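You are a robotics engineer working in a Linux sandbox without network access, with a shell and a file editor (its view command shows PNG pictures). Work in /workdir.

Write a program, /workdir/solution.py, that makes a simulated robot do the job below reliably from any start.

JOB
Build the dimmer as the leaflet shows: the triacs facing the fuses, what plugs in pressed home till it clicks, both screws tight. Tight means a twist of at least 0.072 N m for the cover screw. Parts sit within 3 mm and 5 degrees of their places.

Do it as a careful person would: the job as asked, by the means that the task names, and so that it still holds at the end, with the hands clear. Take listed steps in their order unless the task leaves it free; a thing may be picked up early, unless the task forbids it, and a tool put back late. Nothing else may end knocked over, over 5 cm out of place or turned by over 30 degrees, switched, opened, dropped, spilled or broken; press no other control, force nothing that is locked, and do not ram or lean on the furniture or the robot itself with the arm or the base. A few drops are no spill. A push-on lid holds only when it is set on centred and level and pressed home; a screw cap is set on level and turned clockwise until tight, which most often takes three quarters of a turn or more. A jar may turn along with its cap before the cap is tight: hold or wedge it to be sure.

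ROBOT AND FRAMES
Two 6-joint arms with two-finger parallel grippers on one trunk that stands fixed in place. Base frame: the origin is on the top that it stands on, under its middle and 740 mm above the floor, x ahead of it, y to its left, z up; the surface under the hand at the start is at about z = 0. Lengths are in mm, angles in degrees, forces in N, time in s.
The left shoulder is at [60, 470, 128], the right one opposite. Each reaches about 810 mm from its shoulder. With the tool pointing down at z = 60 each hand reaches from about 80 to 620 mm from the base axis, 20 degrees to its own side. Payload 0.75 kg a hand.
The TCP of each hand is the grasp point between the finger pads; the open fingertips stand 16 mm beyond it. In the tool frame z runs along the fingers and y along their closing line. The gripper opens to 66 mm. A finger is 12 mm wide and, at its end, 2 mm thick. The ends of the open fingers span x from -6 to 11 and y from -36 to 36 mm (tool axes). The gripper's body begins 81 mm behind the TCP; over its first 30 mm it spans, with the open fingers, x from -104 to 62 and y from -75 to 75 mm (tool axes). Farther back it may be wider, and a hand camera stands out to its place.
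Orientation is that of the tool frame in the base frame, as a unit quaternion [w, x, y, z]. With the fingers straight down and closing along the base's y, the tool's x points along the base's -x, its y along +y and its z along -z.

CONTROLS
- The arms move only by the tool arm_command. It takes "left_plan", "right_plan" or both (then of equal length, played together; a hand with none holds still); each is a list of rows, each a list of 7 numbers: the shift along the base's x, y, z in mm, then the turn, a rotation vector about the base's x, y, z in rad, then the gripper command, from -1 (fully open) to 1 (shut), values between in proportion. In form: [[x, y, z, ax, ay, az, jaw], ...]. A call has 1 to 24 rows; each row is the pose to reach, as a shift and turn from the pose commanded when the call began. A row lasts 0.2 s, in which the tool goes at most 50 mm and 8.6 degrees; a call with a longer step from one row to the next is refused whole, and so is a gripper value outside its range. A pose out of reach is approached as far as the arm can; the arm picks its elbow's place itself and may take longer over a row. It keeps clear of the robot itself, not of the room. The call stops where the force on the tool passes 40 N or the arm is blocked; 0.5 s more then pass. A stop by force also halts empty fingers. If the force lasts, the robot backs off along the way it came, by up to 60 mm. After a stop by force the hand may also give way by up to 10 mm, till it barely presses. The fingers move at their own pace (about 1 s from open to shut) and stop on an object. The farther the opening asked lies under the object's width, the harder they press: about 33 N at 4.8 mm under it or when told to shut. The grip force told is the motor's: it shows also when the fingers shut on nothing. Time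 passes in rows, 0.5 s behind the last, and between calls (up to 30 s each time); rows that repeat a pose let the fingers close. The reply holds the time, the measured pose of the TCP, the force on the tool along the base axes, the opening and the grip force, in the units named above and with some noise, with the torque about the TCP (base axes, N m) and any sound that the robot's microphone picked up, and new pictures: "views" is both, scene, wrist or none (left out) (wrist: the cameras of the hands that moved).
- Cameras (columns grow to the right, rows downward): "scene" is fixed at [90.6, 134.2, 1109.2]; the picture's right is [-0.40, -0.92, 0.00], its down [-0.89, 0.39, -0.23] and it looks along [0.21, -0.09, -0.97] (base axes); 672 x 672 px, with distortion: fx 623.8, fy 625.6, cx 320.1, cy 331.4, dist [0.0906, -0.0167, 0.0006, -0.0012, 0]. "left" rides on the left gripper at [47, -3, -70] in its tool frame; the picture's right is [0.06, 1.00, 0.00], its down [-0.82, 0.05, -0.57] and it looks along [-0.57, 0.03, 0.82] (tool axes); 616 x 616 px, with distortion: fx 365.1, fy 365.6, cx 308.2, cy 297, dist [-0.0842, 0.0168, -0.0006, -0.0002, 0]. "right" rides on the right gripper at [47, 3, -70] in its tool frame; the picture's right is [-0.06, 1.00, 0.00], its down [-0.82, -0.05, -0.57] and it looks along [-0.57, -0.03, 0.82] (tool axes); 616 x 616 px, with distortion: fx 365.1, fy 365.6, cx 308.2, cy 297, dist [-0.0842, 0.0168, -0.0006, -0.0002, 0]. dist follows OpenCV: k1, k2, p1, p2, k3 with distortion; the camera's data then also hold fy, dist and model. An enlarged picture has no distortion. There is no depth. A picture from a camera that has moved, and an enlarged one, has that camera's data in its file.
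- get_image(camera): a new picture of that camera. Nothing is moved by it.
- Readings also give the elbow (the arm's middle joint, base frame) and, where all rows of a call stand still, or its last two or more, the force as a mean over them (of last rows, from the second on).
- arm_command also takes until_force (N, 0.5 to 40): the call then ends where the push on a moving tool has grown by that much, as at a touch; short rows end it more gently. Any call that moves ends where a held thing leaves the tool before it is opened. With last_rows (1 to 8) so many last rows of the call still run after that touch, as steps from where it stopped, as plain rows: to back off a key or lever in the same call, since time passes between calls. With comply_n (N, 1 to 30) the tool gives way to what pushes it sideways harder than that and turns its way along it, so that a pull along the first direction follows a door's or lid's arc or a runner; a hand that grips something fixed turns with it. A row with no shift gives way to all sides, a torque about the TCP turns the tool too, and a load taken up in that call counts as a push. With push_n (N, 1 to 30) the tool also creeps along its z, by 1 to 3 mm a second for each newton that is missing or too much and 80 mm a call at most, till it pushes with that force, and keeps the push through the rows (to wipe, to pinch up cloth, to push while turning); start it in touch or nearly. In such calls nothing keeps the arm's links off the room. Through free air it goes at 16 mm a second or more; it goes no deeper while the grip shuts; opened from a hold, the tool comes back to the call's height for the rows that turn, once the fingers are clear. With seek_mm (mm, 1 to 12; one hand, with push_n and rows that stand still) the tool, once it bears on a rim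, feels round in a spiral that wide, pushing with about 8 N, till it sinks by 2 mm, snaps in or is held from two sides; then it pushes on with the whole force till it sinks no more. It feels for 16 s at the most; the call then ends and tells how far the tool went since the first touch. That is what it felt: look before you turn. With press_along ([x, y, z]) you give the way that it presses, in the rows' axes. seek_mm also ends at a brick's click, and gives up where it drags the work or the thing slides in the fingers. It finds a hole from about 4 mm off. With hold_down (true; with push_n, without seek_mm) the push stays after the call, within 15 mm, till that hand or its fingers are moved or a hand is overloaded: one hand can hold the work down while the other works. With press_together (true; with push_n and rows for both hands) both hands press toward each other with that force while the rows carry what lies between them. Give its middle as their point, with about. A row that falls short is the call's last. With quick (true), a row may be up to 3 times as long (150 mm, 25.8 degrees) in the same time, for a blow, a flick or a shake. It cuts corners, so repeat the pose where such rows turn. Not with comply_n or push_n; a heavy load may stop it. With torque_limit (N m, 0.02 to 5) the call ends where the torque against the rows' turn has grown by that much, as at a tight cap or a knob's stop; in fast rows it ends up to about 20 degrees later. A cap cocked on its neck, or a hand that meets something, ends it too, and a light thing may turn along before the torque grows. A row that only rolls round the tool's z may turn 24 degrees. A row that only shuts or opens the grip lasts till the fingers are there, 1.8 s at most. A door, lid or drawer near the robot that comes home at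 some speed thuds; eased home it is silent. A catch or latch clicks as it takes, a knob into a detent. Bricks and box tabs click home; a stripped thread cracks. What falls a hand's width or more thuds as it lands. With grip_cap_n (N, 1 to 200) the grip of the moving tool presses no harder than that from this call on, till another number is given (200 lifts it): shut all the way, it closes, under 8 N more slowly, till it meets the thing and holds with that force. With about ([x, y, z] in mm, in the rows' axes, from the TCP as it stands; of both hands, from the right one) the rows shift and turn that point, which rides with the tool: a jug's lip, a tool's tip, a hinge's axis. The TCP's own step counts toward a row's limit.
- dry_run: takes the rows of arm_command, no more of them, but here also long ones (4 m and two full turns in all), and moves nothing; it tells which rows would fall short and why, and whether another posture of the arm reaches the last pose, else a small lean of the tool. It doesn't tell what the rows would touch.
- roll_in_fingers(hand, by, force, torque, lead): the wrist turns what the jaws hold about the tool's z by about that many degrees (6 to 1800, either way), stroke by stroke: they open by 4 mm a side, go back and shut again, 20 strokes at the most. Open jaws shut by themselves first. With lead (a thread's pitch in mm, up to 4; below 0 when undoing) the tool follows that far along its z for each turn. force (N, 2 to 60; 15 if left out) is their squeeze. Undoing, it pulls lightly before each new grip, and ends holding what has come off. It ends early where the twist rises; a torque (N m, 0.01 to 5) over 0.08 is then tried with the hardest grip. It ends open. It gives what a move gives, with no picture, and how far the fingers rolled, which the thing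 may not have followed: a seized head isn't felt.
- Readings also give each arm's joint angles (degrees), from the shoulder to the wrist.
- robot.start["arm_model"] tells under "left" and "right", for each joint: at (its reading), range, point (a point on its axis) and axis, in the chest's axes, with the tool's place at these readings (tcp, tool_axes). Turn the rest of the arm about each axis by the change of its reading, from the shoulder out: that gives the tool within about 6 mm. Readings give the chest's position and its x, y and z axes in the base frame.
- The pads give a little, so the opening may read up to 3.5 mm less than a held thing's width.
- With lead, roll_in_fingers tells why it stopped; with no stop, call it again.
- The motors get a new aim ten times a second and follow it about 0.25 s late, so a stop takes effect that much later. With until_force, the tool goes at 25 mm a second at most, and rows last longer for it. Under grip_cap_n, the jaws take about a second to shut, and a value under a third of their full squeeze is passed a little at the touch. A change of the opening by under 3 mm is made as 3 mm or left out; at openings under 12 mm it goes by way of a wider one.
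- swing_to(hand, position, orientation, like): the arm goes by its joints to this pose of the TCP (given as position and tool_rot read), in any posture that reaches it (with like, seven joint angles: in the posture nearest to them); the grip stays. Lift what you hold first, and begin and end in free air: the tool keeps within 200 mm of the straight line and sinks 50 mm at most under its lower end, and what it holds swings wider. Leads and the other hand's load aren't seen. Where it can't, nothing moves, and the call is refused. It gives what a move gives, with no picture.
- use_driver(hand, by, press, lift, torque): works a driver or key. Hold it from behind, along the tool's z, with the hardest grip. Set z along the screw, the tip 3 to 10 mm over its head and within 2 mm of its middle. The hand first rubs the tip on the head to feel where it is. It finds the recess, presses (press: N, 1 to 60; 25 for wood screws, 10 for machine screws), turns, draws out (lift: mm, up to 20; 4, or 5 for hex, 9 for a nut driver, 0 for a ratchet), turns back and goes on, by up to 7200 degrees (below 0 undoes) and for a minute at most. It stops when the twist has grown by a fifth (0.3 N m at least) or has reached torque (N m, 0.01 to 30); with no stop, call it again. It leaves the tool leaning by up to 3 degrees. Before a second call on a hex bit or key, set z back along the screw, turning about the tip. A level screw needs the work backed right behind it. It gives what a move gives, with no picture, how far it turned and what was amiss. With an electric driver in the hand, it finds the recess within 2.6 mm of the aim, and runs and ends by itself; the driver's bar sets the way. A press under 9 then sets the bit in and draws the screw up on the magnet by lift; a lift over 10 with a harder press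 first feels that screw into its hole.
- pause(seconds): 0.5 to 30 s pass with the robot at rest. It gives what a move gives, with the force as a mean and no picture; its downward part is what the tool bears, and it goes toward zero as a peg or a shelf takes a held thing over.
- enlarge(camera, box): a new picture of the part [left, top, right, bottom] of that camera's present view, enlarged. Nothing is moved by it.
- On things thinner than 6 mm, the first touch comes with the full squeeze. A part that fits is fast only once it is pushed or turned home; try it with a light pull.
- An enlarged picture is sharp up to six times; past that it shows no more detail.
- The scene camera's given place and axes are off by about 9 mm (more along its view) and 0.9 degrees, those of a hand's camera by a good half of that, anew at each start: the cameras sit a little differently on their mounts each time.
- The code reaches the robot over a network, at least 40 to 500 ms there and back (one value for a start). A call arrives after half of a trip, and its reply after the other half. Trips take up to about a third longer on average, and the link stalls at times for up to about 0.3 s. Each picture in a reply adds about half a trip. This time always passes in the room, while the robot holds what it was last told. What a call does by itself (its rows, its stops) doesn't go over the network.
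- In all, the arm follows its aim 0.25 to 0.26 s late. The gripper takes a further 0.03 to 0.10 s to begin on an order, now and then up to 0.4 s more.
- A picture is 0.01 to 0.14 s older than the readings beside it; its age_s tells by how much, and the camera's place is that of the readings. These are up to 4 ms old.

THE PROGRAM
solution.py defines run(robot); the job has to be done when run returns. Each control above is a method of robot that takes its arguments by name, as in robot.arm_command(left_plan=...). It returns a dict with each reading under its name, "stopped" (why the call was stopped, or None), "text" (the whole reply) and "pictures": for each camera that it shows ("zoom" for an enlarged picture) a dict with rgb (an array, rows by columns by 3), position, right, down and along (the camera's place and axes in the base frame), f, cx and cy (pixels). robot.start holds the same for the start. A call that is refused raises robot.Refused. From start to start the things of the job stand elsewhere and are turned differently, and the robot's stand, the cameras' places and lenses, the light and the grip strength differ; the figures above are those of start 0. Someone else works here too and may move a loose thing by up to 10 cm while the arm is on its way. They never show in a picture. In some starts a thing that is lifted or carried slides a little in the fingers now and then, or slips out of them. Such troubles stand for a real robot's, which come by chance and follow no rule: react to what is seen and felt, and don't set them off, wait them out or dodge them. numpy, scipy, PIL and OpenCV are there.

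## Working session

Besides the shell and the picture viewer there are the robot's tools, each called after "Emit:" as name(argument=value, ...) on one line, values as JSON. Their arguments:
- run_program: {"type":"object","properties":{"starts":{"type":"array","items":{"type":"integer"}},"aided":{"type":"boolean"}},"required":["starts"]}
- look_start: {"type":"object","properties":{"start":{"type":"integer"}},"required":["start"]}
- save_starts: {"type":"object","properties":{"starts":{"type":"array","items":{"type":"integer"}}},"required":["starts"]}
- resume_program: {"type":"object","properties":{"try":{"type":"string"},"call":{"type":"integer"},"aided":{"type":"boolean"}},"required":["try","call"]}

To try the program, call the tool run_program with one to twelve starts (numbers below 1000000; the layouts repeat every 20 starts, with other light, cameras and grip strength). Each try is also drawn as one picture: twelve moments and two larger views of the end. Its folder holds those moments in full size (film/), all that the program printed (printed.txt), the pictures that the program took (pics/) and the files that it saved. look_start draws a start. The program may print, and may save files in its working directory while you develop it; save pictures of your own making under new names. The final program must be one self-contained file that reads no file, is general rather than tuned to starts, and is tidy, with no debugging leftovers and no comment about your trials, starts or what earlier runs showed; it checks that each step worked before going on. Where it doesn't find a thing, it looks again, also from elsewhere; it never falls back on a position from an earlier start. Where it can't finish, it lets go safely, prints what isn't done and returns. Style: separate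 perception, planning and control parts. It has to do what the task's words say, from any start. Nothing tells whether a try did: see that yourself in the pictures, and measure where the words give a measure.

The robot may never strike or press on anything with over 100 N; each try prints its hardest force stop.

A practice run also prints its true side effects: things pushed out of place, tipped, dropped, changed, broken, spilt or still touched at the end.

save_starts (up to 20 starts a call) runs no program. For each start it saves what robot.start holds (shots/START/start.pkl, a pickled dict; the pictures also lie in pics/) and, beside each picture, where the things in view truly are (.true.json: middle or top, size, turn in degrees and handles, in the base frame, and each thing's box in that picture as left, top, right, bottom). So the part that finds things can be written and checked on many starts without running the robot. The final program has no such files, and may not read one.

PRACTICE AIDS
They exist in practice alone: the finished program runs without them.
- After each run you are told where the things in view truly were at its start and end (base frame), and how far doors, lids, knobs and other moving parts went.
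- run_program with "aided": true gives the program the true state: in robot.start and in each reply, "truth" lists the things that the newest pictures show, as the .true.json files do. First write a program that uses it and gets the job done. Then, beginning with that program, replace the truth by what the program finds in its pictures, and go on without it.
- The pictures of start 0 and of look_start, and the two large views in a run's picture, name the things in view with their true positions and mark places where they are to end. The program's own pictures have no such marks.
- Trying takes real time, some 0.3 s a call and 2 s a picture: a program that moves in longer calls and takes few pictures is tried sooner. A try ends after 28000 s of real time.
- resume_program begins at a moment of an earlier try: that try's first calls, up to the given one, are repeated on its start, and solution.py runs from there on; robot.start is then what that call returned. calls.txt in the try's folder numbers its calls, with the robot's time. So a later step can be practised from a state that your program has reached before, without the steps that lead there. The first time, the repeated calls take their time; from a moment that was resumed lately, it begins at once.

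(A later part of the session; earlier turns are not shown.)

```bash
cd /workdir; cat src/h_world.py src/i_planning.py
```

```text
# ======================================================================================
# Perception, part 4: what is known to be on the table
# ======================================================================================

STOCK = {BASE: 1, BOARD: 1, COVER: 1, HOLDER: 1, BLOCK: 1, DRIVER: 1, FUSE: 2, CHOKE: 2, CAPACITOR: 2, RELAY: 1, TRIAC: 2,
         TERMINAL: 2, SCREW: 2, KNOB: 2}
GRID_CORNER, GRID_SIZE, CELL = np.array([-200, -720]), np.array([1000, 1480]), 4


class Thing:
    """A thing and its pose; one that is held or fitted rides on its carrier."""

    def __init__(self, kind, pose):
        self.kind, self.carrier, self.local = kind, None, pose
        self.settled = len(kind.twins) == 1

    @property
    def pose(self):
        return self.local if self.carrier is None else self.carrier.pose @ self.local

    @pose.setter
    def pose(self, pose):
        self.local = from_twist(to_twist(pose if self.carrier is None else inverse(self.carrier.pose) @ pose))

    @property
    def root(self):
        """The lowest of the things that this one is fitted to."""
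        return self.carrier.root if isinstance(self.carrier, Thing) else self

    def ride(self, carrier):
        pose, self.carrier = self.pose, carrier
        self.pose = pose

    def overlaps(self, other):
        """Whether a good part of this thing lies inside another."""
        points = apply(inverse(other.pose) @ self.pose, 0.85 * self.kind.skin[::len(self.kind.skin) // 60 + 1])
        inside = [(points @ solid.planes[:, :3].T + solid.planes[:, 3] < 0).all(1) for solid in other.kind.solids]
        return np.any(inside, axis=0).mean() > 0.15 or norm(self.pose[:3, 3] - other.pose[:3, 3]) < 6


class World:
    """The things recognised so far, and the cells of the table that are known to bear nothing else.

    mirages: things that a close look did not bear out; tried: the grasps already tried for the present step.
    """

    def __init__(self):
        self.things, self.mirages, self.tried = [], [], []
        self.bare = np.zeros(GRID_SIZE // CELL, bool)

    def all_of(self, kind):
        return [thing for thing in self.things if thing.kind is kind]

    def loose(self, kind):
        return [thing for thing in self.all_of(kind) if thing.carrier is None]

    def topmost(self):
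        """The uppermost large part of the dimmer as it stands."""
        return next(thing for kind in (COVER, BOARD, BASE) for thing in self.all_of(kind) if thing.root.kind is BASE)

    def missing(self, kind):
        return STOCK[kind] - len(self.all_of(kind))

    def doubt(self, thing):
        self.things.remove(thing)
        self.mirages.append(thing)

    def scene(self, view, *left_out):
        """What a view should show, apart from some things."""
        return [(thing.kind.solids, thing.pose) for thing in self.things if thing not in left_out] + view.fingers

    def sights(self, views, *left_out):
        return [(view, self.scene(view, *left_out)) for view in views]

    def discover(self, views, usual=True):
        """Looks in balanced views for what is missing: large things first, as small ones may lie on them."""
        for kinds in ((BOARD, COVER, HOLDER, BLOCK, DRIVER), (FUSE, CHOKE, CAPACITOR, RELAY, TRIAC, TERMINAL, KNOB), (SCREW,)):
            found = [(score, Thing(kind, pose)) for kind in filter(self.missing, kinds)
                     for score, pose in detect(self.sights(views), kind, usual)]
            for score, thing in sorted(found, key=lambda pair: -pair[0]):
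                P('  cand', thing.kind.name, round(score, 2), thing.pose[:3, 3], self.missing(thing.kind), any(map(thing.overlaps, self.things))) #dev
                doubts = sum(other.kind is thing.kind and gap(other.pose, thing.pose)[0] < 8 for other in self.mirages)
                if score > 0.42 and doubts < 2 and self.missing(thing.kind) and not any(map(thing.overlaps, self.things)):
                    self.things.append(thing)

    def take_stock(self, views, unusual=True):
        """Drops the loose things that balanced views show to be gone, and looks for whatever is missing."""
        for thing in [thing for thing in self.things if thing.carrier is None and thing.kind is not BASE]:
            sights = self.sights(views, thing)
            if (any(exposure(view, thing.kind, thing.pose, others) > 0.8 for view, others in sights)
                    and evidence(sights, thing.kind, thing.pose) < 0.2):
                P('  gone', thing.kind.name, thing.pose[:3, 3]) #dev
                self.things.remove(thing)
        for usual in (True, False)[:1 + unusual]:
            self.discover(views, usual)
        for view in views:
            self.note_bare(view)

    def note_bare(self, view):
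        """Marks the cells at which a balanced view shows the table or a known thing."""
        cells = np.dstack([*(np.indices(self.bare.shape) + 0.5) * CELL + GRID_CORNER[:, None, None], 0.0 * self.bare])
        eye, pixels = view.pose[:3, 3], view.project(cells)
        distance = np.linalg.norm(cells - eye, axis=-1)
        seen = view.contains(pixels, 2) & (eye[2] > 0.7 * distance) & (apply(inverse(view.pose), cells)[..., 2] > 0)
        self.bare |= seen & (mismatch(sample(view.rgb, pixels), TABLE, 0.45) < 0.13)
        seen &= ~self.bare
        scene = self.scene(view)
        owner = cast(eye, (cells[seen] - eye) / distance[seen][:, None], scene)[3]
        self.bare[seen] = (owner >= 0) & (owner < len(scene) - len(view.fingers))

    def strange_heights(self):
        """How high whatever else there is may rise, judged by its breadth; one value a mm."""
        strange = cv2.morphologyEx(np.uint8(~self.bare), cv2.MORPH_OPEN, np.ones((2, 2), np.uint8))
        strange = cv2.morphologyEx(strange, cv2.MORPH_CLOSE, np.ones((5, 5), np.uint8))
        inside = np.minimum(cv2.distanceTransform(strange, cv2.DIST_L2, 3), 100) * CELL
        heights = np.where(inside > 0, np.minimum(6 + 1.5 * inside, 100), 0)
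        return np.kron(heights, np.ones((CELL, CELL))).astype(np.float32)


# ======================================================================================
# Planning, part 1: room for the hand
# ======================================================================================

WIDEST = 66.0


class Trouble(Exception):
    """A step did not go as planned; it may be tried again."""


class Probe:
    """Points on the hand and its load, in the tool's frame; those far from the fingertips want more room."""

    FINGER = np.vstack([solid.skin(spacing) for solid, spacing in zip(finger_shape(0)[2:], (2.5, 6))])
    BODY = np.vstack([solid.skin(9) for solid in hand_shape()])

    def __init__(self, opening, load=None):
        finger = self.FINGER + (0, opening / 2, 0)
        points = np.vstack([finger, finger * (1, -1, 1), self.BODY])
        far = 16 - points[:, 2]
        if load is not None:
            points = np.vstack([points, apply(load.local, load.kind.skin)])
            far = np.r_[far, np.zeros(len(load.kind.skin))]
        self.points, self.grades, self.lifts = points, np.searchsorted((25, 60), far), 0.5 + 0.05 * far

    def lowest(self, tool):
        return (self.points @ tool[2, :3]).min() + tool[2, 3]


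class Terrain:
    """The height of everything that one arm has to keep off, grown sideways by a series of margins."""

    MARGINS = (1, 2, 4, 7, 11)

    def __init__(self, world, arm, *left_out):
        outlines = [apply(thing.pose, solid.points) for thing in world.things for solid in thing.kind.solids
                    if solid.solid and thing not in left_out]
        outlines += [solid.points for solid in arm.fixtures()]
        heights = np.zeros(GRID_SIZE, np.float32)
        for points in sorted(outlines, key=lambda points: points[:, 2].max()):
            corners = cv2.convexHull(np.int32((points[:, 1::-1] - GRID_CORNER[::-1] - 0.5) * 16))
            cv2.fillConvexPoly(heights, corners, float(points[:, 2].max()), shift=4)
        heights = np.maximum(heights, world.strange_heights())
        self.layers = np.array([cv2.dilate(heights, cv2.getStructuringElement(cv2.MORPH_ELLIPSE, (2 * r + 1, 2 * r + 1)))
                                for r in self.MARGINS])

    def under(self, points, grades):
        cells = np.clip(points[:, :2] - GRID_CORNER, 0, GRID_SIZE - 1).astype(int)
        return self.layers[grades, cells[:, 0], cells[:, 1]]

    def clearance(self, probe, tool, extra=0):
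        """How far the hand could sink at a pose; `extra` (0 to 2) asks for wider margins."""
        points = apply(tool, probe.points)
        return (points[:, 2] - probe.lifts - self.under(points, probe.grades + extra)).min()


def raised(arm, tool, rise):
    """Joint angles that lift the tool from a pose, as straight up as the arm's reach lets them."""
    outward = unit((tool[:3, 3] - SHOULDERS[arm.side]) * (1, 1, 0))
    for share in (0.0, -0.15, 0.15, -0.3, 0.3, -0.5, 0.5, -0.8, 0.8):
        higher = arm.reach(moved(tool, rise * (UP + share * outward)))
        if higher is not None:
            return higher
    return None


def tucked(arm, joints):
    """The same posture with the hand at a middle distance from the shoulder, where it can swing freely."""
    tool = forward(arm.side, joints)
    outward = (tool[:3, 3] - SHOULDERS[arm.side]) * (1, 1, 0)
    for radius in (280, 330, 380, 430, 480):
        nearer = arm.reach(moved(tool, unit(outward) * radius - outward))
        if nearer is not None:
            return nearer
    return joints


def route(arm, terrain, probe, start, goal):
    """Waypoints in joint space: up, over and down, no higher than needed."""

    def clearances(a, b, extra):
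        shares = np.linspace(0, 1, 2 + int(np.abs(b - a).max() / 2.0))
        return np.array([terrain.clearance(probe, forward(arm.side, a + (b - a) * share), extra) for share in shares])

    def hoisted(joints, level):
        tool = forward(arm.side, joints)
        return joints if probe.lowest(tool) > level else raised(arm, tool, level - probe.lowest(tool))

    def rises_freely(low, high):
        room = clearances(low, high, 0)
        return room.min() >= min(room[0], 0.0) - 0.5

    farthest = max(norm((forward(arm.side, joints)[:3, 3] - SHOULDERS[arm.side])[:2]) for joints in (start, goal))
    wide_swing = farthest > 530 and abs(start[0] - goal[0]) > 30
    for detour, level in itertools.product((wide_swing, not wide_swing), (30, 55, 80, 105, 130, 160, 200)):
        first, last = hoisted(start, level), hoisted(goal, level)
        if first is not None and last is not None:
            over = [first, tucked(arm, first), tucked(arm, last), last] if detour else [first, last]
            if (all(clearances(a, b, 2).min() > 18 for a, b in zip(over, over[1:]))
                    and rises_freely(start, first) and rises_freely(goal, last)):
                return [*over, goal]
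    raise Trouble("no free way")


def posture(side, point, out, aside, roll):
    """An orientation of the tool over a point: leaning outward and aside, and rolled about its fingers."""
    return rot_z(heading(point - SHOULDERS[side])) @ rot_x(aside) @ rot_y(-out) @ rot_z(roll) @ rot_y(180)


def viewpoints(arm, terrain, point, distance):
    """Joint angles at which the hand camera sees a point from a distance, each with its line of sight."""
    probe, found = Probe(WIDEST), []
    for angles in itertools.product((-15, 0, 15, 30, 45, 60), (-25, 0, 25), range(-150, 151, 30)):
        turn = posture(arm.side, point, *angles)
        camera = turn @ arm.calibration.mount @ arm.calibration.told
        sight = camera[:3, :3] @ unit((0, -0.25, 1))
        tool = moved(turn, point - distance * sight - camera[:3, 3])
        joints = arm.reach(tool)
        if joints is not None and terrain.clearance(probe, tool, 2) > 20:
            found.append((joints, sight))
    return found


# ======================================================================================
# Planning, part 2: grasps, and the moves that bring a thing to its seat
# ======================================================================================

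PINCH = np.array([3.6, 0.0, 11.0])
TIP_CORNERS = np.array([[-1.4, 0.0, 16.0], [8.6, 0.0, 16.0]])
LEANS = (0, -10, 10, -20, 20, -30, 30, -35, 35, -40, 40, -45, 45, -50, 50, -55)

Move = collections.namedtuple("Move", "cost arm hold opening target final")


def lean_of(tool):
    return angle_between(tool[:3, 2], -UP)


def grasps(kind, pose, steepest, aside):
    """Tool poses that pinch a resting thing across a level span, each with that span and a cost."""
    if kind.turns:
        closings = [(s * pose[:3, k], span, 8 * k) for k, span in enumerate(kind.spans) for s in SIDES
                    if span and abs(pose[2, k]) < 0.2]
    elif abs(pose[2, 2]) > 0.9:
        closings = [(rot_z(angle)[:3, 0], kind.spans[0], 0) for angle in range(0, 360, 15)]
    else:
        closings = [(s * np.cross(pose[:3, 2], UP), kind.spans[0], 0) for s in SIDES]
    floor = apply(pose, kind.corners)[:, 2].min()
    for (closing, span, cost), lean in itertools.product(closings, LEANS):
        if abs(lean) <= steepest:
            turn = rot_z(heading(closing) - 90) @ rot_y(180 - lean)
            tool = moved(turn, apply(pose, kind.pinch) + aside * np.cross(closing, UP) - apply(turn, PINCH))
            yield moved(tool, max(0.0, floor + 1.2 - apply(tool, TIP_CORNERS)[:, 2].min()) * UP), span, cost


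class Planner:
    """Chooses the next move for one thing: onto its seat if it can be, else to a better rest on the table."""

    def __init__(self, world, arms, thing):
        self.world, self.arms, self.thing, self.kind = world, arms, thing, thing.kind
        self.terrain = functools.cache(lambda arm, *left_out: Terrain(world, arm, *left_out))
        self.probe, self.known = functools.cache(Probe), {}

    def strain(self, arm, tool, opening, *left_out):
        """What it costs to have the open hand at a pose: nothing with room all round, infinite if it can't be."""
        key = (arm, opening, left_out, (tool.round(2) + 0.0).tobytes())
            self.known[key] = math.inf
            joints, terrain, probe = arm.reach(tool), self.terrain(arm, *left_out), self.probe(opening)
            if (joints is not None and terrain.clearance(probe, tool) > 0 and arm.reach(moved(tool, 45 * UP)) is not None
                    and terrain.clearance(probe, tool, 2) > -100 and arm.permitted(joints, probe)):
                cramped = sum(terrain.clearance(probe, tool, extra) < 0 for extra in (1, 2))
                margins = np.minimum(joints - arm.offsets - LOWEST, HIGHEST - joints + arm.offsets)
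                self.known[key] = 7 * cramped + np.maximum((5, 5, 14, 10, 14, 8) - margins, 0).sum()

    def holds(self, arm, pose, steepest, *left_out, asides=(0,)):
        """The ways to pick the thing up at a pose: cost, the thing's pose in the hand, and the opening before."""
        if self.thing.carrier is arm and not left_out:
            return [(0.0, self.thing.local, arm.opening + 14)]
        found = []
        for aside in asides:
            for tool, span, cost in grasps(self.kind, pose, steepest, aside):
                strain, opening = min((self.strain(arm, tool, span + spare, *left_out) + toll, span + spare)
                                      for spare, toll in ((14, 0), (7, 9)))
                cost += sum(30 for other in self.world.tried if all(np.less(gap(other, tool), (15, 25))))
                if strain < math.inf:
                    found.append((strain + cost + 0.12 * lean_of(tool) + 2 * abs(aside), inverse(tool) @ pose, opening))
        return found

    def pairings(self, arm, holds, target, steepest, final):
        """The moves that carry the thing to a target pose, or to one that looks the same."""
        targets = target @ np.array(self.kind.symmetries)
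        slant = 0.4 if final and self.kind is FUSE else 0.07
        for cost, hold, opening in holds:
            tools = targets @ inverse(hold)
            upright = (np.abs(tools[:, 2, 1]) < slant) & (-tools[:, 2, 2] > math.cos(math.radians(steepest)))
            for alike, tool in zip(targets[upright], tools[upright]):
                strain = self.strain(arm, tool, self.kind.span(hold) + 6, self.thing)
                if strain < math.inf:
                    yield Move(cost + strain + (0.3 if final else 0.1) * lean_of(tool), arm, hold, opening, alike, final)

    def onto_seat(self, pose, seat, goal, *left_out):
        arm, steepest = self.arms[0], 55 if self.kind is SCREW else seat.steepest
        holds = self.holds(arm, pose, steepest, *left_out)
        return min(self.pairings(arm, holds, goal, seat.steepest, True), key=lambda move: move.cost, default=None)

    def spots(self, arm):
        """Free places on the table within an arm's reach, the best for the left arm first."""
        heights = self.terrain(arm, self.thing).layers[0]
        room = cv2.distanceTransform(np.uint8(heights < 0.5), cv2.DIST_L2, 3)[::20, ::20].ravel()
        places = np.indices(heights[::20, ::20].shape).reshape(2, -1).T * 20 + GRID_CORNER
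        own, left = (np.linalg.norm(places - SHOULDERS[side][:2], axis=1) for side in (arm.side, "left"))
        near = np.linalg.norm(places - self.thing.pose[:2, 3], axis=1)
        costs = 0.3 * np.maximum(75 - room, 0) + 0.08 * np.maximum(np.abs(left - 370) - 70, 0) + 0.02 * near
        usable = (room > min(self.kind.radius + 8, 66)) & (own < 650) & (near > 15)
        return sorted(zip(costs[usable], map(tuple, places[usable])))

    def promising(self, pose, seat, goal):
        """Whether the left arm could go on from a rest: onto the seat, or by tipping the thing a quarter turn."""
        if self.onto_seat(pose, seat, goal, self.thing):
            return True
        return tilt(self.kind, pose, goal) > 85 and any(
            inverse(hold)[2, 2] < -0.6 or (pose[2, 2] < -0.9 and abs(inverse(hold)[2, 2]) < 0.8)
            for _, hold, _ in self.holds(self.arms[0], pose, 55, self.thing))

    def onto_table(self, arm, rests, seat, goal):
        """The cheapest of the first few moves that leave the thing at a promising rest."""
        steepest, found = 55 if self.kind.radius < 50 else 31, []
        holds = self.holds(arm, self.thing.pose, steepest) or self.holds(arm, self.thing.pose, steepest, asides=(-6, 6))
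        terrain, tried = self.terrain(arm, self.thing), 0
        for cost, spot in self.spots(arm) if holds else ():
            for rest, yaw in itertools.product(rests, range(0, 360, 20)):
                target = shift(*spot) @ rot_z(yaw) @ rest
                if terrain.under(apply(target, self.kind.skin), 3).max() < 0.5:
                    tried += 1
                    move = min(self.pairings(arm, holds, target, steepest, False), key=lambda move: move.cost, default=None)
                    if move and self.promising(target, seat, goal):
                        found.append(move._replace(cost=move.cost + cost))
            if len(found) > 12 or tried > 1500:
                break
        return min(found, key=lambda move: move.cost, default=None)

    def next_move(self, seat, goal):
        move, now = self.onto_seat(self.thing.pose, seat, goal), tilt(self.kind, self.thing.pose, goal)
        tilts = {rest.tobytes(): round(tilt(self.kind, rest, goal) / 45) for rest in self.kind.rests}
        for level, arm in itertools.product(sorted(set(tilts.values())), self.arms):
            if move is None and now / 45 - 2.5 < level < now / 45 + 0.5:
                move = self.onto_table(arm, [rest for rest in self.kind.rests if tilts[rest.tobytes()] == level], seat, goal)
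        return move

    def drag(self, holder, seat, goal):
        """A move that draws the holder, with the thing on it, a short way to where the thing can be taken."""
        arm, helper = self.arms[0], Planner(self.world, self.arms, holder)
        holds = sorted(helper.holds(arm, holder.pose, 30, asides=(-22, 22)), key=lambda hold: hold[0])
        outward = heading(holder.pose[:3, 3] - SHOULDERS[arm.side])
        for length, turn in itertools.product((38, 28, 18), (0, -20, 20, -40, 40, -60, 60)):
            way = length * rot_z(outward + turn)[:3, 0]
            swept = np.vstack([apply(moved(holder.pose, share * way), holder.kind.skin) for share in (0.5, 1.0)])
            if (self.terrain(arm, self.thing, holder).under(swept, 1).max() < 0.5
                    and self.onto_seat(moved(self.thing.pose, way), seat, goal, self.thing, holder)):
                for cost, hold, opening in holds:
                    if all(self.strain(arm, moved(holder.pose, share * way) @ inverse(hold), opening, self.thing, holder)
                           < math.inf for share in (0.5, 1.0)):
                        return Move(cost, arm, hold, opening, moved(holder.pose, way), False)
        return None

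    def poke(self):
        """A pose of the shut fingertips on the thing's top, aslant to any ribs on it."""
        pose, arm = self.thing.pose, self.arms[0]
        top = np.r_[pose[:2, 3], apply(pose, self.kind.corners)[:, 2].max()]
        turns = [rot_z(heading(self.thing.carrier.pose[:3, 0]) + yaw) @ rot_x(aside) @ rot_y(180 - lean)
                 for yaw in (45, 135, 225, 315) for lean in (0, -8, 8, -16, 16) for aside in (0, -8, 8)]
        tools = [moved(turn, top - apply(turn, TIP_CORNERS.mean(0))) for turn in turns]
        return min(tools, key=lambda tool: min(self.strain(arm, moved(tool, -2 * UP), 0.0, self.thing), 500) + lean_of(tool))

    def swivel(self):
        """A pose of the tool at which the held screwdriver would lie along the fingers with its tip on free table."""
        arm, found = self.arms[0], []
        terrain, probe = self.terrain(arm, self.thing), self.probe(arm.opening)
        slant = rot_y(180 + math.copysign(60, self.thing.local[0, 2]))
        length = norm(apply(self.thing.local, DRIVER_TIP) - PINCH)
        for _, spot in self.spots(arm):
            for yaw in range(0, 360, 20):
                end = shift(*spot, 0.7) @ rot_z(yaw) @ slant @ shift(*-PINCH - length * UP)
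                start = moved(end, (*spot, 1) - apply(end @ self.thing.local, DRIVER_TIP))
                joints = [arm.reach(tool) for tool in (start, end, moved(start, 40 * UP))]
                if (all(each is not None and arm.permitted(each, probe) for each in joints)
                        and min(terrain.clearance(probe, tool, 2) for tool in (start, end)) > 10
                        and terrain.under(apply(end, PINCH + np.outer(np.arange(0, length, 5), UP)), 4).max() < 1):
                    found.append((sum(abs(each[3]) + abs(each[4] - 70) for each in joints), end))
            if len(found) > 60:
                break
        return min(found, key=lambda pair: pair[0], default=(0, None))[1], length

    def driver_grasp(self, pose):
        """The hold on the screwdriver at a pose that is most nearly along it, from behind."""
        arm = self.arms[0]
        holds = [(cost + 150 * hold[2, 2], hold, opening) for cost, hold, opening in self.holds(arm, pose, 55, self.thing)
                 if hold[2, 2] < -0.45]
        if not holds:
            raise Trouble("no way to take the screwdriver")
        cost, hold, opening = min(holds, key=lambda entry: entry[0])
        return Move(cost, arm, hold, opening, pose, False)


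def tilt(kind, pose, goal):
    """By how many degrees a thing has to be tipped to stand as it does at its goal."""
    return min(angle_between(pose[2, :3], (goal @ alike)[2, :3]) for alike in kind.symmetries)
```

```bash
cd /workdir; cat src/j_arm.py src/k_looking.py
```

```text
# ======================================================================================
# Control, part 1: one arm with its gripper and hand camera
# ======================================================================================

FRICTION = np.array([0.2, 0.72, 0.42, 0.3, 0.2, 0.25])
STIFFNESS = np.array([75.0, 300.0, 300.0, 95.0, 125.0, 40.0])
PARKED = np.array([0.0, -15.0, 92.0, 0.0, 103.0, 0.0])


class Arm:
    """Works in true joint angles and poses: the readings, corrected by the calibration.

    FRICTION (degrees) is how far each joint trails its command, STIFFNESS (N m per rad) how it yields to load.
    """

    def __init__(self, robot, side):
        self.robot, self.side = robot, side
        self.jaw, self.heard, self.partner = -1.0, "", None
        self.load, self.taken = None, None
        self.bias = np.zeros(3)
        self.note(robot.start)
        self.aim = turned(self.read, aligning(self.read[:3, 2], -UP), self.read[:3, 3])
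        self.calibration = Calibration(side, inverse(self.read) @ View(robot.start["pictures"][side]).pose)

    @property
    def offsets(self):
        return self.calibration.offsets

    def fixtures(self):
        """The parts of the robot that this arm must keep off: the camera's post, both feet and the other arm, parked."""
        solids = [rod(58, 0, 30, BLACK), rod(26, 0, 1000, BLACK)]
        for x, y, _ in SHOULDERS.values():
            solids += [rod(100, 0, 25, BLACK, x, y), rod(62, 0, 200, BLACK, x, y)]
        other = [SHOULDERS[self.partner.side], forward(self.partner.side, PARKED)[:3, 3]]
        return solids + [Solid(np.vstack([rod(110, 0, 1000, BLACK, x, y).points for x, y, _ in other]))]

    def reach(self, pose):
        """Joint angles for a pose of the tool, or None if they aren't well within the arm's range."""
        joints = backward(self.side, pose)
        return joints if joints is not None and allowed(joints - self.offsets) else None

    def permitted(self, joints, probe):
        """Whether the robot, going by its readings, will let the hand come so near the arm's own foot."""
        points = apply(forward(self.side, joints - self.offsets), probe.points) - SHOULDERS[self.side] * (1, 1, 0)
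        return bool((np.hypot(points[:, 0], points[:, 1]) > np.where(points[:, 2] < 80, 118, 80)).all())

    def note(self, reply):
        w, x, y, z = reply[self.side + "_tool_rot"]
        self.read = frame(Rotation.from_quat([x, y, z, w]).as_matrix(), reply[self.side + "_position"] + self.bias)
        self.opening, self.reply = reply[self.side + "_opening"], reply
        self.force = np.array(reply.get(self.side + "_mean force", reply[self.side + "_wrist_force"]))
        self.heard += reply["text"]

    def heard_click(self):
        return "snap" in self.heard or "click" in self.heard

    @property
    def joints(self):
        return backward(self.side, self.read) + self.offsets

    @property
    def pose(self):
        return forward(self.side, self.joints)

    @property
    def camera(self):
        return self.calibration.camera(self.joints - self.offsets)

    def play(self, rows, **options):
        """Runs through joint angles, one set a row."""
        poses = [forward(self.side, joints - self.offsets) for joints in rows]
        calls = math.ceil(len(poses) / 20)
        for part in np.array_split(np.array(poses), calls):
            plan = [[*map(float, pose[:3, 3] - self.aim[:3, 3]), *map(float, to_twist(pose @ inverse(self.aim))[3:]),
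                     self.jaw] for pose in part]
            try:
                self.note(self.robot.arm_command(**{self.side + "_plan": plan}, **options))
            except self.robot.Refused as refusal:
                raise Trouble(f"a move was refused: {refusal}") from refusal
            self.aim = part[-1]
            if self.reply["stopped"] or "out of reach" in self.reply["text"] or gap(self.aim, self.read)[0] > 35:
                self.aim = self.read
                raise Trouble(self.reply["stopped"] or "the arm fell short")

    @property
    def aimed(self):
        return backward(self.side, self.aim) + self.offsets

    def paced(self, waypoints, speed=1.0):
        """Rows along straight legs in joint space, each eased in and out."""
        rows = []
        for a, b in zip(waypoints, waypoints[1:]):
            poses = [forward(self.side, a + (b - a) * share) for share in np.linspace(0, 1, 9)]
            steps = np.array([gap(p, q) for p, q in zip(poses, poses[1:])]) / (42.0, 7.6)
            length = max(8 * steps.max(), np.abs(b - a).max() / 10.0) / speed
            if length > 0.02:
                pace = np.ones(math.ceil(length + 1))
                pace[[0, -1]] = 0.5
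                rows += [a + (b - a) * share for share in np.cumsum(pace) / pace.sum()]
        return rows

    def travel(self, waypoints, speed=1.0):
        rows = self.paced([self.aimed, *waypoints], speed)
        if rows:
            self.play(rows)

    def solve(self, pose):
        joints = backward(self.side, pose)
        if joints is None:
            raise Trouble("out of reach")
        return joints

    def sinking(self, pose):
        """The way each joint turns as the tool goes down through a pose."""
        return np.clip((self.solve(moved(pose, -UP)) - self.solve(pose)) / 0.004, -1.0, 1.0)

    def approach(self, pose, tolerance=None, via=(), point=(0, 0, 0)):
        """Comes down slowly onto a pose, with the slack of every joint taken up on the same side.

        So approached, the arm trails its command by a repeatable amount, which each pass takes into the aim.
        """
        goal = self.solve(pose)
        start = self.solve(moved(pose, 7 * UP)) - 2.6 * FRICTION * np.sign(self.sinking(pose) + 0.5)
        ramp = [start + (goal - start) * share for share in (0.0, 0.2, 0.42, 0.62, 0.8, 0.92, 0.98, 1.0)]
        for gain in (1.0,) if tolerance is None else (0.6, 0.5, 0.4, 0.3):
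            self.play(self.paced([self.aimed, *via, start]) + ramp)
            miss = apply(self.pose, point) - apply(pose, point)
            self.aim, via = blend(self.aim, self.read, gain if norm(miss) < 2.0 else 1.0), ()
            P('    app', miss, self.joints - goal) #dev
            if tolerance is None or norm(miss * (1, 1, 0.4)) < tolerance:
                break

    def glide(self, pose, step=3.0):
        """Goes straight to a pose at a given number of mm a row."""
        start = forward(self.side, self.aimed)
        distance, angle = gap(start, pose)
        count = math.ceil(max(distance / step, angle / 4.0)) + 1
        shares = np.minimum(np.arange(1, count + 1) / (count - 0.6), 1.0)
        self.play([self.solve(blend(start, pose, share)) for share in shares])

    def rise(self, height):
        """Goes straight up after coming down, the slack of the joints taken up first."""
        pose = forward(self.side, self.aimed)
        slack = -1.6 * FRICTION * self.sinking(pose)
        heights = [h for h in (0, 1, 3, 7, 13, 21, 31, 43, 57, 72, 88) if h < height] + [height] * 2
        rows = [backward(self.side, moved(pose, h * UP)) for h in heights]
        self.play([joints + slack for joints in rows if joints is not None])

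    def press(self, pose, force):
        """Leans on whatever holds the tool at a pose, straight down with a force in N."""
        joints = self.solve(pose)
        lever = jacobian(self.side, joints)[2] * math.degrees(1e-3)
        start, goal = self.aimed, joints - np.degrees(force * lever / STIFFNESS)
        self.play([start + (goal - start) * share for share in (0.25, 0.5, 0.75, 1.0, 1.0, 1.0)])

    def roll(self, degrees, axis, step=22.0):
        """Turns the tool about the z axis of a pose that is given in its own frame."""
        start, count = forward(self.side, self.aimed) @ axis, math.ceil(abs(degrees) / step)
        self.play([self.solve(start @ rot_z(degrees * k / count) @ inverse(axis)) for k in range(1, count + 1)])

    def twist(self, degrees, axis, torque):
        """Rolls in small steps until something holds against a torque in N m; says whether it did."""
        felt = 0.0
        while degrees > 0 and felt < torque:
            step = 8.0 if felt < torque / 3 else 3.0
            self.roll(step, axis, 4.0)
            degrees, felt = degrees - step, self.reply[self.side + "_moment"][2]
            P('    twist', degrees, felt, self.force, apply(self.pose, axis[:3, 3])) #dev
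        return felt >= torque

    def unwind(self, axis):
        """Rolls back until nothing holds against the roll any more."""
        for _ in range(8):
            if self.reply[self.side + "_moment"][2] > 0.02:
                self.roll(-2.5, axis)
                P('    unwind', self.reply[self.side + "_moment"][2]) #dev

    def set_opening(self, opening):
        """Chooses the opening that the fingers take during the next move."""
        self.jaw = float(np.clip(1 - 2 * opening / WIDEST, -1.0, 1.0))

    @property
    def wanted_opening(self):
        return (1 - self.jaw) * WIDEST / 2

    def grip(self, opening):
        self.set_opening(opening)
        self.play([self.aimed] * 2)

    def view(self, picture):
        view = View(picture)
        self.read = view.pose @ inverse(self.calibration.told)
        view.pose, view.fingers = self.camera, [(finger_shape(self.opening), self.pose)]
        return view

    def look(self):
        """A picture at rest; it also tells how the readings differ from the place that is stated for the camera."""
        self.play([self.aimed], views="wrist")
        read, view = self.read, self.view(self.reply["pictures"][self.side])
        self.bias = self.bias + self.read[:3, 3] - read[:3, 3]
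        return view

    def look_closely(self, view, point, radius):
        """An enlarged picture of the surroundings of a point, which must show in the present view."""
        half = float(np.clip(radius * view.scale(point), view.size[0] / 12, view.size[0] / 2 - 1))
        x, y = map(float, np.clip(view.project(point), half, view.size - half))
        reply = self.robot.enlarge(camera=self.side, box=[x - half, y - half, x + half, y + half])
        return self.view(reply["pictures"]["zoom"])


# ======================================================================================
# Control, part 2: looking about
# ======================================================================================

ROUGHLY = spread(15, 4)


class Lookout:
    """Moves the hand cameras about to calibrate the arms and to keep the world up to date."""

    def __init__(self, robot):
        self.robot, self.world = robot, World()
        self.left, self.right = Arm(robot, "left"), Arm(robot, "right")
        self.left.partner, self.right.partner = self.right, self.left

    def way(self, arm, joints):
        """Waypoints that take the hand, with whatever it holds, to some joint angles."""
        probe = Probe(max(arm.opening, arm.wanted_opening), arm.load)
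        return route(arm, Terrain(self.world, arm, arm.load), probe, arm.aimed, joints)

    def park(self, arm):
        if np.abs(arm.aimed - PARKED).max() > 6:
            arm.travel(self.way(arm, PARKED))

    def look_from(self, arm, joints):
        arm.travel(self.way(arm, joints))
        return arm.look()

    def look_at(self, arm, point, distance, sight=-UP):
        """A view of a point, from as near a line of sight as is handy."""
        options = viewpoints(arm, Terrain(self.world, arm, arm.load), point, distance)
        if not options:
            raise Trouble("no place to look from")
        return self.look_from(arm, min(options, key=lambda option: angle_between(option[1], sight)
                                       + 0.12 * np.abs(option[0] - arm.aimed).max())[0])

    def find_base(self):
        """Finds the base roughly, by the scene camera; if need be with the left arm swung out of its way."""
        self.right.travel([PARKED])
        best = (0.0, None)
        for swing in (10, 80, -35):
            if best[0] < 0.72:
                self.left.travel([PARKED + (swing, 0, 0, 0, 0, 0)])
                view = balanced(View(self.robot.get_image(camera="scene")["pictures"]["scene"]))
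                best = max([best, *detect([(view, [])], BASE)], key=lambda pair: pair[0])
        if best[0] < 0.5:
            raise Trouble("the base is not to be seen")
        return Thing(BASE, best[1])

    def calibrate(self, arm, thing, count):
        """Looks at a thing in postures as unlike as can be, to learn where the arm truly is."""
        calibration, used = arm.calibration, []
        terrain, options = Terrain(self.world, arm), []
        for distance in (255, 320, 380):
            if len(options) < 30:
                options += [(joints, angle_between(sight, -UP)) for joints, sight
                            in viewpoints(arm, terrain, thing.pose[:3, 3], distance) if sight[2] < -0.62]
        for _ in range(2 * count):
            if len(calibration.sightings) >= count or len(used) >= len(options):
                break
            used.append(max(options, key=lambda option: min((norm((option[0] - other) * (1, 1, 1, 1, 1, 0.45))
                                                             for other in used), default=0.0) - 0.6 * option[1])[0])
            view = self.look_from(arm, used[-1])
            if calibration.fingers is None and calibration.see_fingers(view, arm.pose, arm.opening):
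                view.pose = arm.camera
            others, first = self.world.scene(view, thing), not calibration.sightings
            fit = track(view, thing.kind, thing.pose, others, 64 if first else 16, 8, ROUGHLY, 16 if first else 4)
            for reach in (6, 4):
                fit = fit_edges(view, thing.kind.solids, fit.pose, ROUGHLY, others, reach)
            if fit.quality > 0.45 and calibration.fingers is not None:
                calibration.see(arm.joints - arm.offsets, view, thing, fit)
        if len(calibration.sightings) < 3:
            raise Trouble(f"the {arm.side} arm can't make out the {thing.kind.name}")

    def views_of(self, places):
        """Balanced views of places on the table, as far as the left hand can get them."""
        views = []
        for x, y in places:
            with contextlib.suppress(Trouble):
                views.append(balanced(self.look_at(self.left, np.array([x, y, 0.0]), 280)))
        return views

    def sweep(self, offset=0.0):
        """Views that cover the work area."""
        columns = np.array([170.0, 330.0, 490.0]) - offset / 2
        return self.views_of((x, y) for row, y in enumerate(np.arange(480 - offset, -200, -190))
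                             for x in columns[::(-1) ** row])

    def search(self, kind, near):
        """The loose things of a kind; if none is known, looks for one near a place, round it, and all over."""
        ring = [near[:2] + 90 * rot_z(angle)[:2, 0] for angle in (45, 135, 225, 315)]
        for look in (lambda: self.views_of([near[:2]]), lambda: self.views_of(ring), self.sweep, lambda: self.sweep(95)):
            if not self.world.loose(kind):
                self.world.take_stock(look())
        if not self.world.loose(kind):
            self.world.mirages.clear()
            raise Trouble(f"the {kind.name} is not to be found")
        return self.world.loose(kind)
```

```bash
cd /workdir; cat src/l_skills.py src/m_screws.py
```

```text
# ======================================================================================
# Control, part 3: picking up, setting down and fitting
# ======================================================================================

NEARBY = spread((6, 6, 0.8), (0.3, 0.3, 10))
NUDGES = ((0, 0, 0), (1.1, 0, 0), (-1.1, 0, 0), (0, 1.1, 0), (0, -1.1, 0), (2.2, 0, 0), (-2.2, 0, 0))


class Handler(Lookout):
    """The single steps of the work; each checks its result and raises Trouble if it went wrong."""

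    def hover(self, arm, pose):
        """Brings the tool to rest at a pose in free air, from above."""
        arm.approach(pose, via=self.way(arm, arm.solve(moved(pose, 7 * UP)))[:-1])

    def measure(self, view, thing):
        """Renews the pose of a resting thing from a close view, and gives it as this view has it."""
        others = self.world.scene(view, thing)
        fit = track(view, thing.kind, thing.pose, others, 10.0, sigma=NEARBY)
        covered = coverage(balanced(view), thing.kind, fit.pose, others)
        P('  measure', thing.kind.name, round(fit.quality, 2), fit.count, round(covered, 2), tw(fit.pose @ inverse(thing.pose))[3:], fit.pose[:3, 3] - thing.pose[:3, 3]) #dev
        SHOW('measure', view, thing.kind, fit.pose, others) #dev
        if fit.quality < 0.3 or fit.quality + covered < 0.8:
            self.world.doubt(thing)
            raise Trouble(f"the {thing.kind.name} is not where it was")
        thing.pose = levelled(fit.pose, thing.pose)
        return fit.pose

    def tell_twins(self, arm, view, thing):
        """Settles by a close look which way round a thing lies; says whether that is as it was thought."""
        if thing.settled:
            return True
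        close = arm.look_closely(view, thing.pose[:3, 3], thing.kind.radius + 4)
        scores, fits = rate_twins(close, thing.kind, thing.pose, self.world.scene(close, thing))
        P('  twins', scores) #dev
        SHOW('twins', close, thing.kind, fits[scores.argmax()].pose, []) #dev
        thing.settled = np.ptp(np.sort(scores)[-2:]) > 15
        thing.pose = thing.pose @ thing.kind.twins[scores.argmax()]
        return scores.argmax() == 0

    def measure_load(self, arm, view):
        """Renews the pose of the held thing in the hand."""
        thing = arm.load
        if thing.kind is SCREW:
            view = arm.look_closely(view, thing.pose[:3, 3], 14)
        others, basis = self.world.scene(view, thing), arm.pose @ shift(*PINCH)
        fit = track_held(view, thing.kind, thing.pose, others, basis)
        P('  held', thing.kind.name, round(fit.quality, 2), fit.count, tw(inverse(basis) @ fit.pose @ inverse(thing.pose) @ basis), arm.opening) #dev
        SHOW('held', view, thing.kind, fit.pose, others) #dev
        if (arm.opening < 1 or fit.quality < (0.22 if thing.kind is DRIVER else 0.35)
                or angle_between(fit.pose[:3, 2], thing.pose[:3, 2]) > (6 if thing.kind in LARGE else 18)):
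            raise Trouble(f"the {thing.kind.name} is not in the hand as it should be")
        thing.pose = fit.pose

    def measure_carrier(self, view, carrier, reaches=(4, 20)):
        """Renews the pose of the dimmer by one of its large parts, and gives that as this view has it."""
        others = self.world.scene(view, carrier)
        for reach in reaches:
            fit = track(view, carrier.kind, carrier.pose, others, reach, reach / 3, spread((3, 3, 1), (0.4, 0.4, 2)))
            P('  carrier', carrier.kind.name, round(fit.quality, 2), fit.count, tw(inverse(carrier.pose) @ fit.pose)) #dev
            SHOW('carrier', view, carrier.kind, fit.pose, others) #dev
            if fit.quality > 0.45:
                carrier.root.pose = levelled(fit.pose, carrier.pose) @ inverse(carrier.pose) @ carrier.root.pose
                return fit.pose
        raise Trouble(f"the {carrier.kind.name} is not where it was")

    def take(self, thing, move):
        """Grips a thing as planned, unless a close look shows that the plan has to be made anew."""
        arm, planned, tool = move.arm, thing.pose, thing.pose @ inverse(move.hold)
        depth = apply(planned, thing.kind.pinch)[2] + thing.kind.span(move.hold) / 2 - apply(tool, TIP_CORNERS)[:, 2].min()
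        arm.set_opening(move.opening)
        self.hover(arm, moved(tool, (depth + 18) * UP))
        view = arm.look()
        self.world.tried.append(tool)
        seen = self.measure(view, thing)
        if not self.tell_twins(arm, view, thing) or norm(thing.pose[:3, 3] - planned[:3, 3]) > 5:
            self.world.tried.pop()
            return False
        tool = moved(thing.pose, 0.6 * (seen - thing.pose)[:3, 3]) @ inverse(move.hold)
        arm.approach(moved(tool, (depth + 3) * UP), 1.1)
        arm.glide(tool, 4.0)
        P('  at grasp', tw(inverse(tool) @ arm.pose), arm.force) #dev
        arm.grip(0.0)
        P('  gripped', arm.opening, thing.kind.span(move.hold), arm.reply[arm.side + '_grasp_force']) #dev
        if not -3.6 < arm.opening - thing.kind.span(move.hold) < 2.0:
            raise Trouble(f"the fingers missed the {thing.kind.name}")
        arm.load, arm.taken = thing, (tool, thing.pose)
        thing.pose = tool @ move.hold
        thing.ride(arm)
        thing.local = moved(thing.local, (0, -apply(thing.local, thing.kind.pinch)[1], 0))
        return True

    def release(self, arm, carrier, pose, height=28):
        """Lets go of the load, which is then taken to lie at a pose on a carrier (None: the table)."""
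        arm.grip(arm.opening + 11)
        arm.load.carrier, arm.load.local, arm.load = carrier, pose, None
        arm.rise(height)

    def lower(self, arm, tool, start, proud):
        """Lowers the tool in stages from a height over a pose; says whether it got there."""
        for height in np.r_[np.arange(start - 5.0, 3.0, -8.0), -0.8]:
            arm.glide(moved(tool, height * UP), 2.0)
            P('  lowered', round(height, 1), arm.pose[:3, 3] - tool[:3, 3], arm.force) #dev
            if arm.pose[2, 3] - tool[2, 3] > (height + 3.3 if height > 0 else proud):
                return False
        return True

    def set_down(self, move):
        arm, thing = move.arm, move.arm.load
        self.hover(arm, moved(move.target @ inverse(thing.local), 14 * UP))
        self.measure_load(arm, arm.look())
        tool = move.target @ inverse(thing.local)
        arm.approach(moved(tool, 4 * UP), 1.6)
        if not self.lower(arm, tool, 4, 4):
            raise Trouble(f"something is in the way of the {thing.kind.name}")
        thing.settled = len(thing.kind.twins) == 1
        self.release(arm, None, move.target)

    def put_back(self, arm):
        """Lays the load down where it came from, feeling for the ground in case it has slid in the fingers."""
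        tool, pose = arm.taken
        self.hover(arm, moved(tool, 22 * UP))
        self.lower(arm, tool, 20, 0)
        self.release(arm, None, pose)

    def drag(self, holder, rider, move):
        """Draws the fuse holder along the table."""
        if self.take(holder, move):
            arm, way = move.arm, (move.target - holder.pose)[:3, 3] * (1, 1, 0)
            arm.glide(moved(arm.taken[0], way + 0.8 * UP), 3.0)
            rider.pose = moved(rider.pose, way)
            self.release(arm, None, moved(arm.taken[1], way))

    def press_home(self, arm, forces):
        """Presses harder and harder until something snaps in; says whether it did."""
        stuck = arm.pose
        for force in forces:
            if not arm.heard_click():
                arm.press(stuck, force)
                P('  pressed', force, arm.pose[:3, 3] - stuck[:3, 3], arm.force) #dev
        arm.press(arm.pose, 0)
        return arm.heard_click()

    def push_home(self, arm, thing):
        """Presses on a thing's top with the shut fingertips; says whether it snapped in."""
        tool = Planner(self.world, (arm,), thing).poke()
        arm.set_opening(0.0)
        self.hover(arm, moved(tool, 12 * UP))
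        arm.approach(moved(tool, 6 * UP), 1.0)
        self.lower(arm, moved(tool, -1.5 * UP), 11, 0)
        clicked = self.press_home(arm, (16, 24, 30, 36))
        arm.set_opening(40.0)
        arm.rise(28)
        return clicked

    def insert(self, move, seat, carrier):
        """Puts the load into its seat, trying a little aside where it catches on the rim, and presses it home."""
        arm, thing = move.arm, move.arm.load
        place = min((seat.pose @ alike for alike in thing.kind.symmetries),
                    key=lambda place: gap(carrier.pose @ place, move.target)[1])
        seen, tool = move.target @ inverse(place), move.target @ inverse(thing.local)
        if thing.kind is COVER:
            self.hover(arm, moved(tool, 76 * UP))
            self.measure_load(arm, arm.look())
            tool = move.target @ inverse(thing.local)
            arm.approach(moved(tool, 72 * UP), 1.5)
            if not self.lower(arm, moved(tool, (seat.entry + 7) * UP), 40, 3):
                raise Trouble("the cover is caught on something")
        else:
            self.hover(arm, moved(tool, (seat.entry + 8) * UP))
        for nudge in NUDGES:
            view = arm.look()
            self.measure_load(arm, view)
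            if thing.kind not in LARGE:
                seen = self.measure_carrier(view, carrier)
            tool = seen @ moved(place, nudge) @ inverse(thing.local)
            arm.approach(moved(tool, (seat.entry + 2.5) * UP), 0.65)
            arm.heard = ""
            if self.lower(arm, tool, seat.entry, seat.proud) or arm.heard_click():
                break
            arm.rise(max(tool[2, 3] + seat.entry + 8 - arm.pose[2, 3], 8))
        else:
            raise Trouble(f"the {thing.kind.name} does not go in")
        clicked = self.press_home(arm, (12, 20, 26) if seat.clicks else (8, 12) if thing.kind is SCREW else ())
        self.release(arm, carrier, place)
        if not (seat.clicks and (clicked or self.push_home(arm, thing))):
            self.check_seated(arm, thing)

    def check_seated(self, arm, thing):
        """Looks whether a thing that was just let go sits as it should; if not, it counts as loose again."""
        large = thing.kind in LARGE
        for look in (arm.look, lambda: self.look_at(arm, thing.pose[:3, 3], 260 if large else 170)):
            view = look()
            expected = thing.pose if large else self.measure_carrier(view, thing.carrier) @ thing.local
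            if thing.kind is SCREW:
                view = arm.look_closely(view, expected[:3, 3], 14)
            pose = seated(view, thing.kind, expected, self.world.scene(view, thing))
            if pose is not None:
                thing.pose = levelled(pose, thing.pose) if large else thing.pose
                return
        thing.ride(None)
        raise Trouble(f"the {thing.kind.name} does not sit right")


# ======================================================================================
# Control, part 4: the cover screws and the screwdriver
# ======================================================================================

FINGER_STROKES, FINGER_STROKE, DRIVER_STROKE = 8, 300.0, 200.0
TIGHT = 0.28
TIP_UNSEEN = np.array([-1.8, 0.0, 2.5])
SCREW_IN_FINGERS = shift(3.0, 0.0, 16.0)


class Fitter(Handler):
    """Runs the screws down with the fingers, then tightens them with the screwdriver."""

    driver_home = None

    def over_screw(self, screw, point, roll):
        """A frame at a point on a screw's axis, its z down and rolled so far from the way the arm faces."""
        place = apply(screw.pose, point)
        return shift(*place) @ rot_z(heading(place - SHOULDERS["left"]) - roll) @ rot_y(180)

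    def run_down(self, screw):
        """Turns a standing screw in by its head, the fingertips just clear of the cover."""
        arm, cover = self.left, screw.carrier
        screw.local = shift(*screw.local[:2, 3], COVER_HEIGHT)
        arm.set_opening(19.0)
        self.hover(arm, self.over_screw(screw, 16 * UP, -FINGER_STROKE / 2) @ inverse(SCREW_IN_FINGERS))
        for stroke in range(FINGER_STROKES):
            self.measure_carrier(arm.look(), cover)
            height = 0.7 + max(0.0, 3.0 - 0.6 * stroke)
            arm.approach(self.over_screw(screw, height * UP, -FINGER_STROKE / 2) @ inverse(SCREW_IN_FINGERS), 1.2)
            arm.grip(0.0)
            P('  stroke', stroke, arm.opening, apply(inverse(arm.pose), screw.pose[:3, 3])) #dev
            if not 6.0 < arm.opening < 10.5:
                raise Trouble("the fingers missed the screw's head")
            arm.roll(FINGER_STROKE, SCREW_IN_FINGERS)
            P('     end', arm.opening, apply(inverse(arm.pose), screw.pose[:3, 3]), arm.reply['left_moment'][2], arm.force) #dev
            arm.grip(19.0)
            arm.rise(10)
            arm.roll(-FINGER_STROKE, SCREW_IN_FINGERS)

    def swivel(self, arm, end, spot):
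        """Sets the screwdriver's tip on a spot and lowers the tool to a pose, so that it turns between the fingers."""
        start = moved(end, spot + UP - apply(end @ arm.load.local, DRIVER_TIP))
        self.hover(arm, moved(start, 8 * UP))
        a, b = apply(start, PINCH) - spot, apply(end, PINCH) - spot
        shares = np.r_[np.linspace(0, 0.9, 12), 0.95, 0.98, 1, 1]
        arc = [np.interp(share, (0, 1), (norm(a) - 1, norm(b))) * unit(a + (b - a) * share) - a for share in shares]
        arm.play([arm.solve(moved(start, offset)) for offset in (4 * UP, *arc)])
        P('  swivelled', arm.pose[:3, 3] - end[:3, 3], arm.force, arm.opening) #dev

    def take_driver(self, near):
        """Picks the screwdriver up and turns it to lie along the fingers."""
        arm = self.left
        for _ in range(3):
            driver = self.search(DRIVER, near)[0]
            if self.take(driver, Planner(self.world, (arm,), driver).driver_grasp(driver.pose)):
                break
        else:
            raise Trouble("the screwdriver does not lie still")
        if self.driver_home is None:
            self.driver_home = arm.taken[1]
        arm.rise(20)
        end, length = Planner(self.world, (arm,), driver).swivel()
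        if end is None:
            raise Trouble("no room to turn the screwdriver")
        self.swivel(arm, end, apply(end, PINCH + length * UP))
        driver.local = shift(*PINCH + length * UP) @ rot_y(180) @ shift(*-DRIVER_TIP)
        arm.rise(30)
        self.measure_load(arm, arm.look())

    def spindle(self, arm):
        """The screwdriver's tip in the tool's frame, its z in line with the wrist: a roll about that spares the arm."""
        tip = apply(arm.load.local, DRIVER_TIP) + TIP_UNSEEN
        if angle_between(arm.load.local[:3, 2], -UP) > 9:
            raise Trouble("the screwdriver is askew in the fingers")
        return shift(*tip) @ aligning(UP, tip + HAND_LENGTH * UP)

    def tighten(self, screw):
        """Turns a screw with the screwdriver until it holds against the turn."""
        arm = self.left
        for nudge in 2 * NUDGES[:5]:
            self.hover(arm, self.over_screw(screw, SCREW_TOP + 22 * UP, -DRIVER_STROKE / 2) @ inverse(self.spindle(arm)))
            view = arm.look()
            self.measure_load(arm, view)
            self.measure_carrier(view, screw.carrier)
            spindle = self.spindle(arm)
            tool = self.over_screw(screw, SCREW_TOP + nudge, -DRIVER_STROKE / 2) @ inverse(spindle)
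            arm.approach(moved(tool, 6 * UP), 0.8, point=spindle[:3, 3])
            arm.glide(moved(tool, -13 * UP), 1.5)
            P('  driver in', spindle[:3, 3], apply(arm.pose, spindle[:3, 3]) - apply(screw.pose, SCREW_TOP), arm.force, arm.joints) #dev
            tight = arm.twist(DRIVER_STROKE, spindle, TIGHT)
            P('  twisted', tight, apply(arm.pose, spindle[:3, 3]) - apply(screw.pose, SCREW_TOP), arm.force, arm.reply['left_moment'], arm.joints) #dev
            arm.unwind(spindle)
            arm.rise(24)
            P('  out', arm.force, arm.reply['left_moment']) #dev
            if tight:
                return
        raise Trouble("the screw does not get tight")

    def put_back(self, arm):
        """As for other things; the screwdriver goes to where it first lay, its tip touching first."""
        if arm.load.kind is not DRIVER:
            return super().put_back(arm)
        move = Planner(self.world, (arm,), arm.load).driver_grasp(self.driver_home)
        self.swivel(arm, moved(move.target @ inverse(move.hold), -UP), apply(move.target, DRIVER_TIP))
        return self.release(arm, None, move.target, 45)
```

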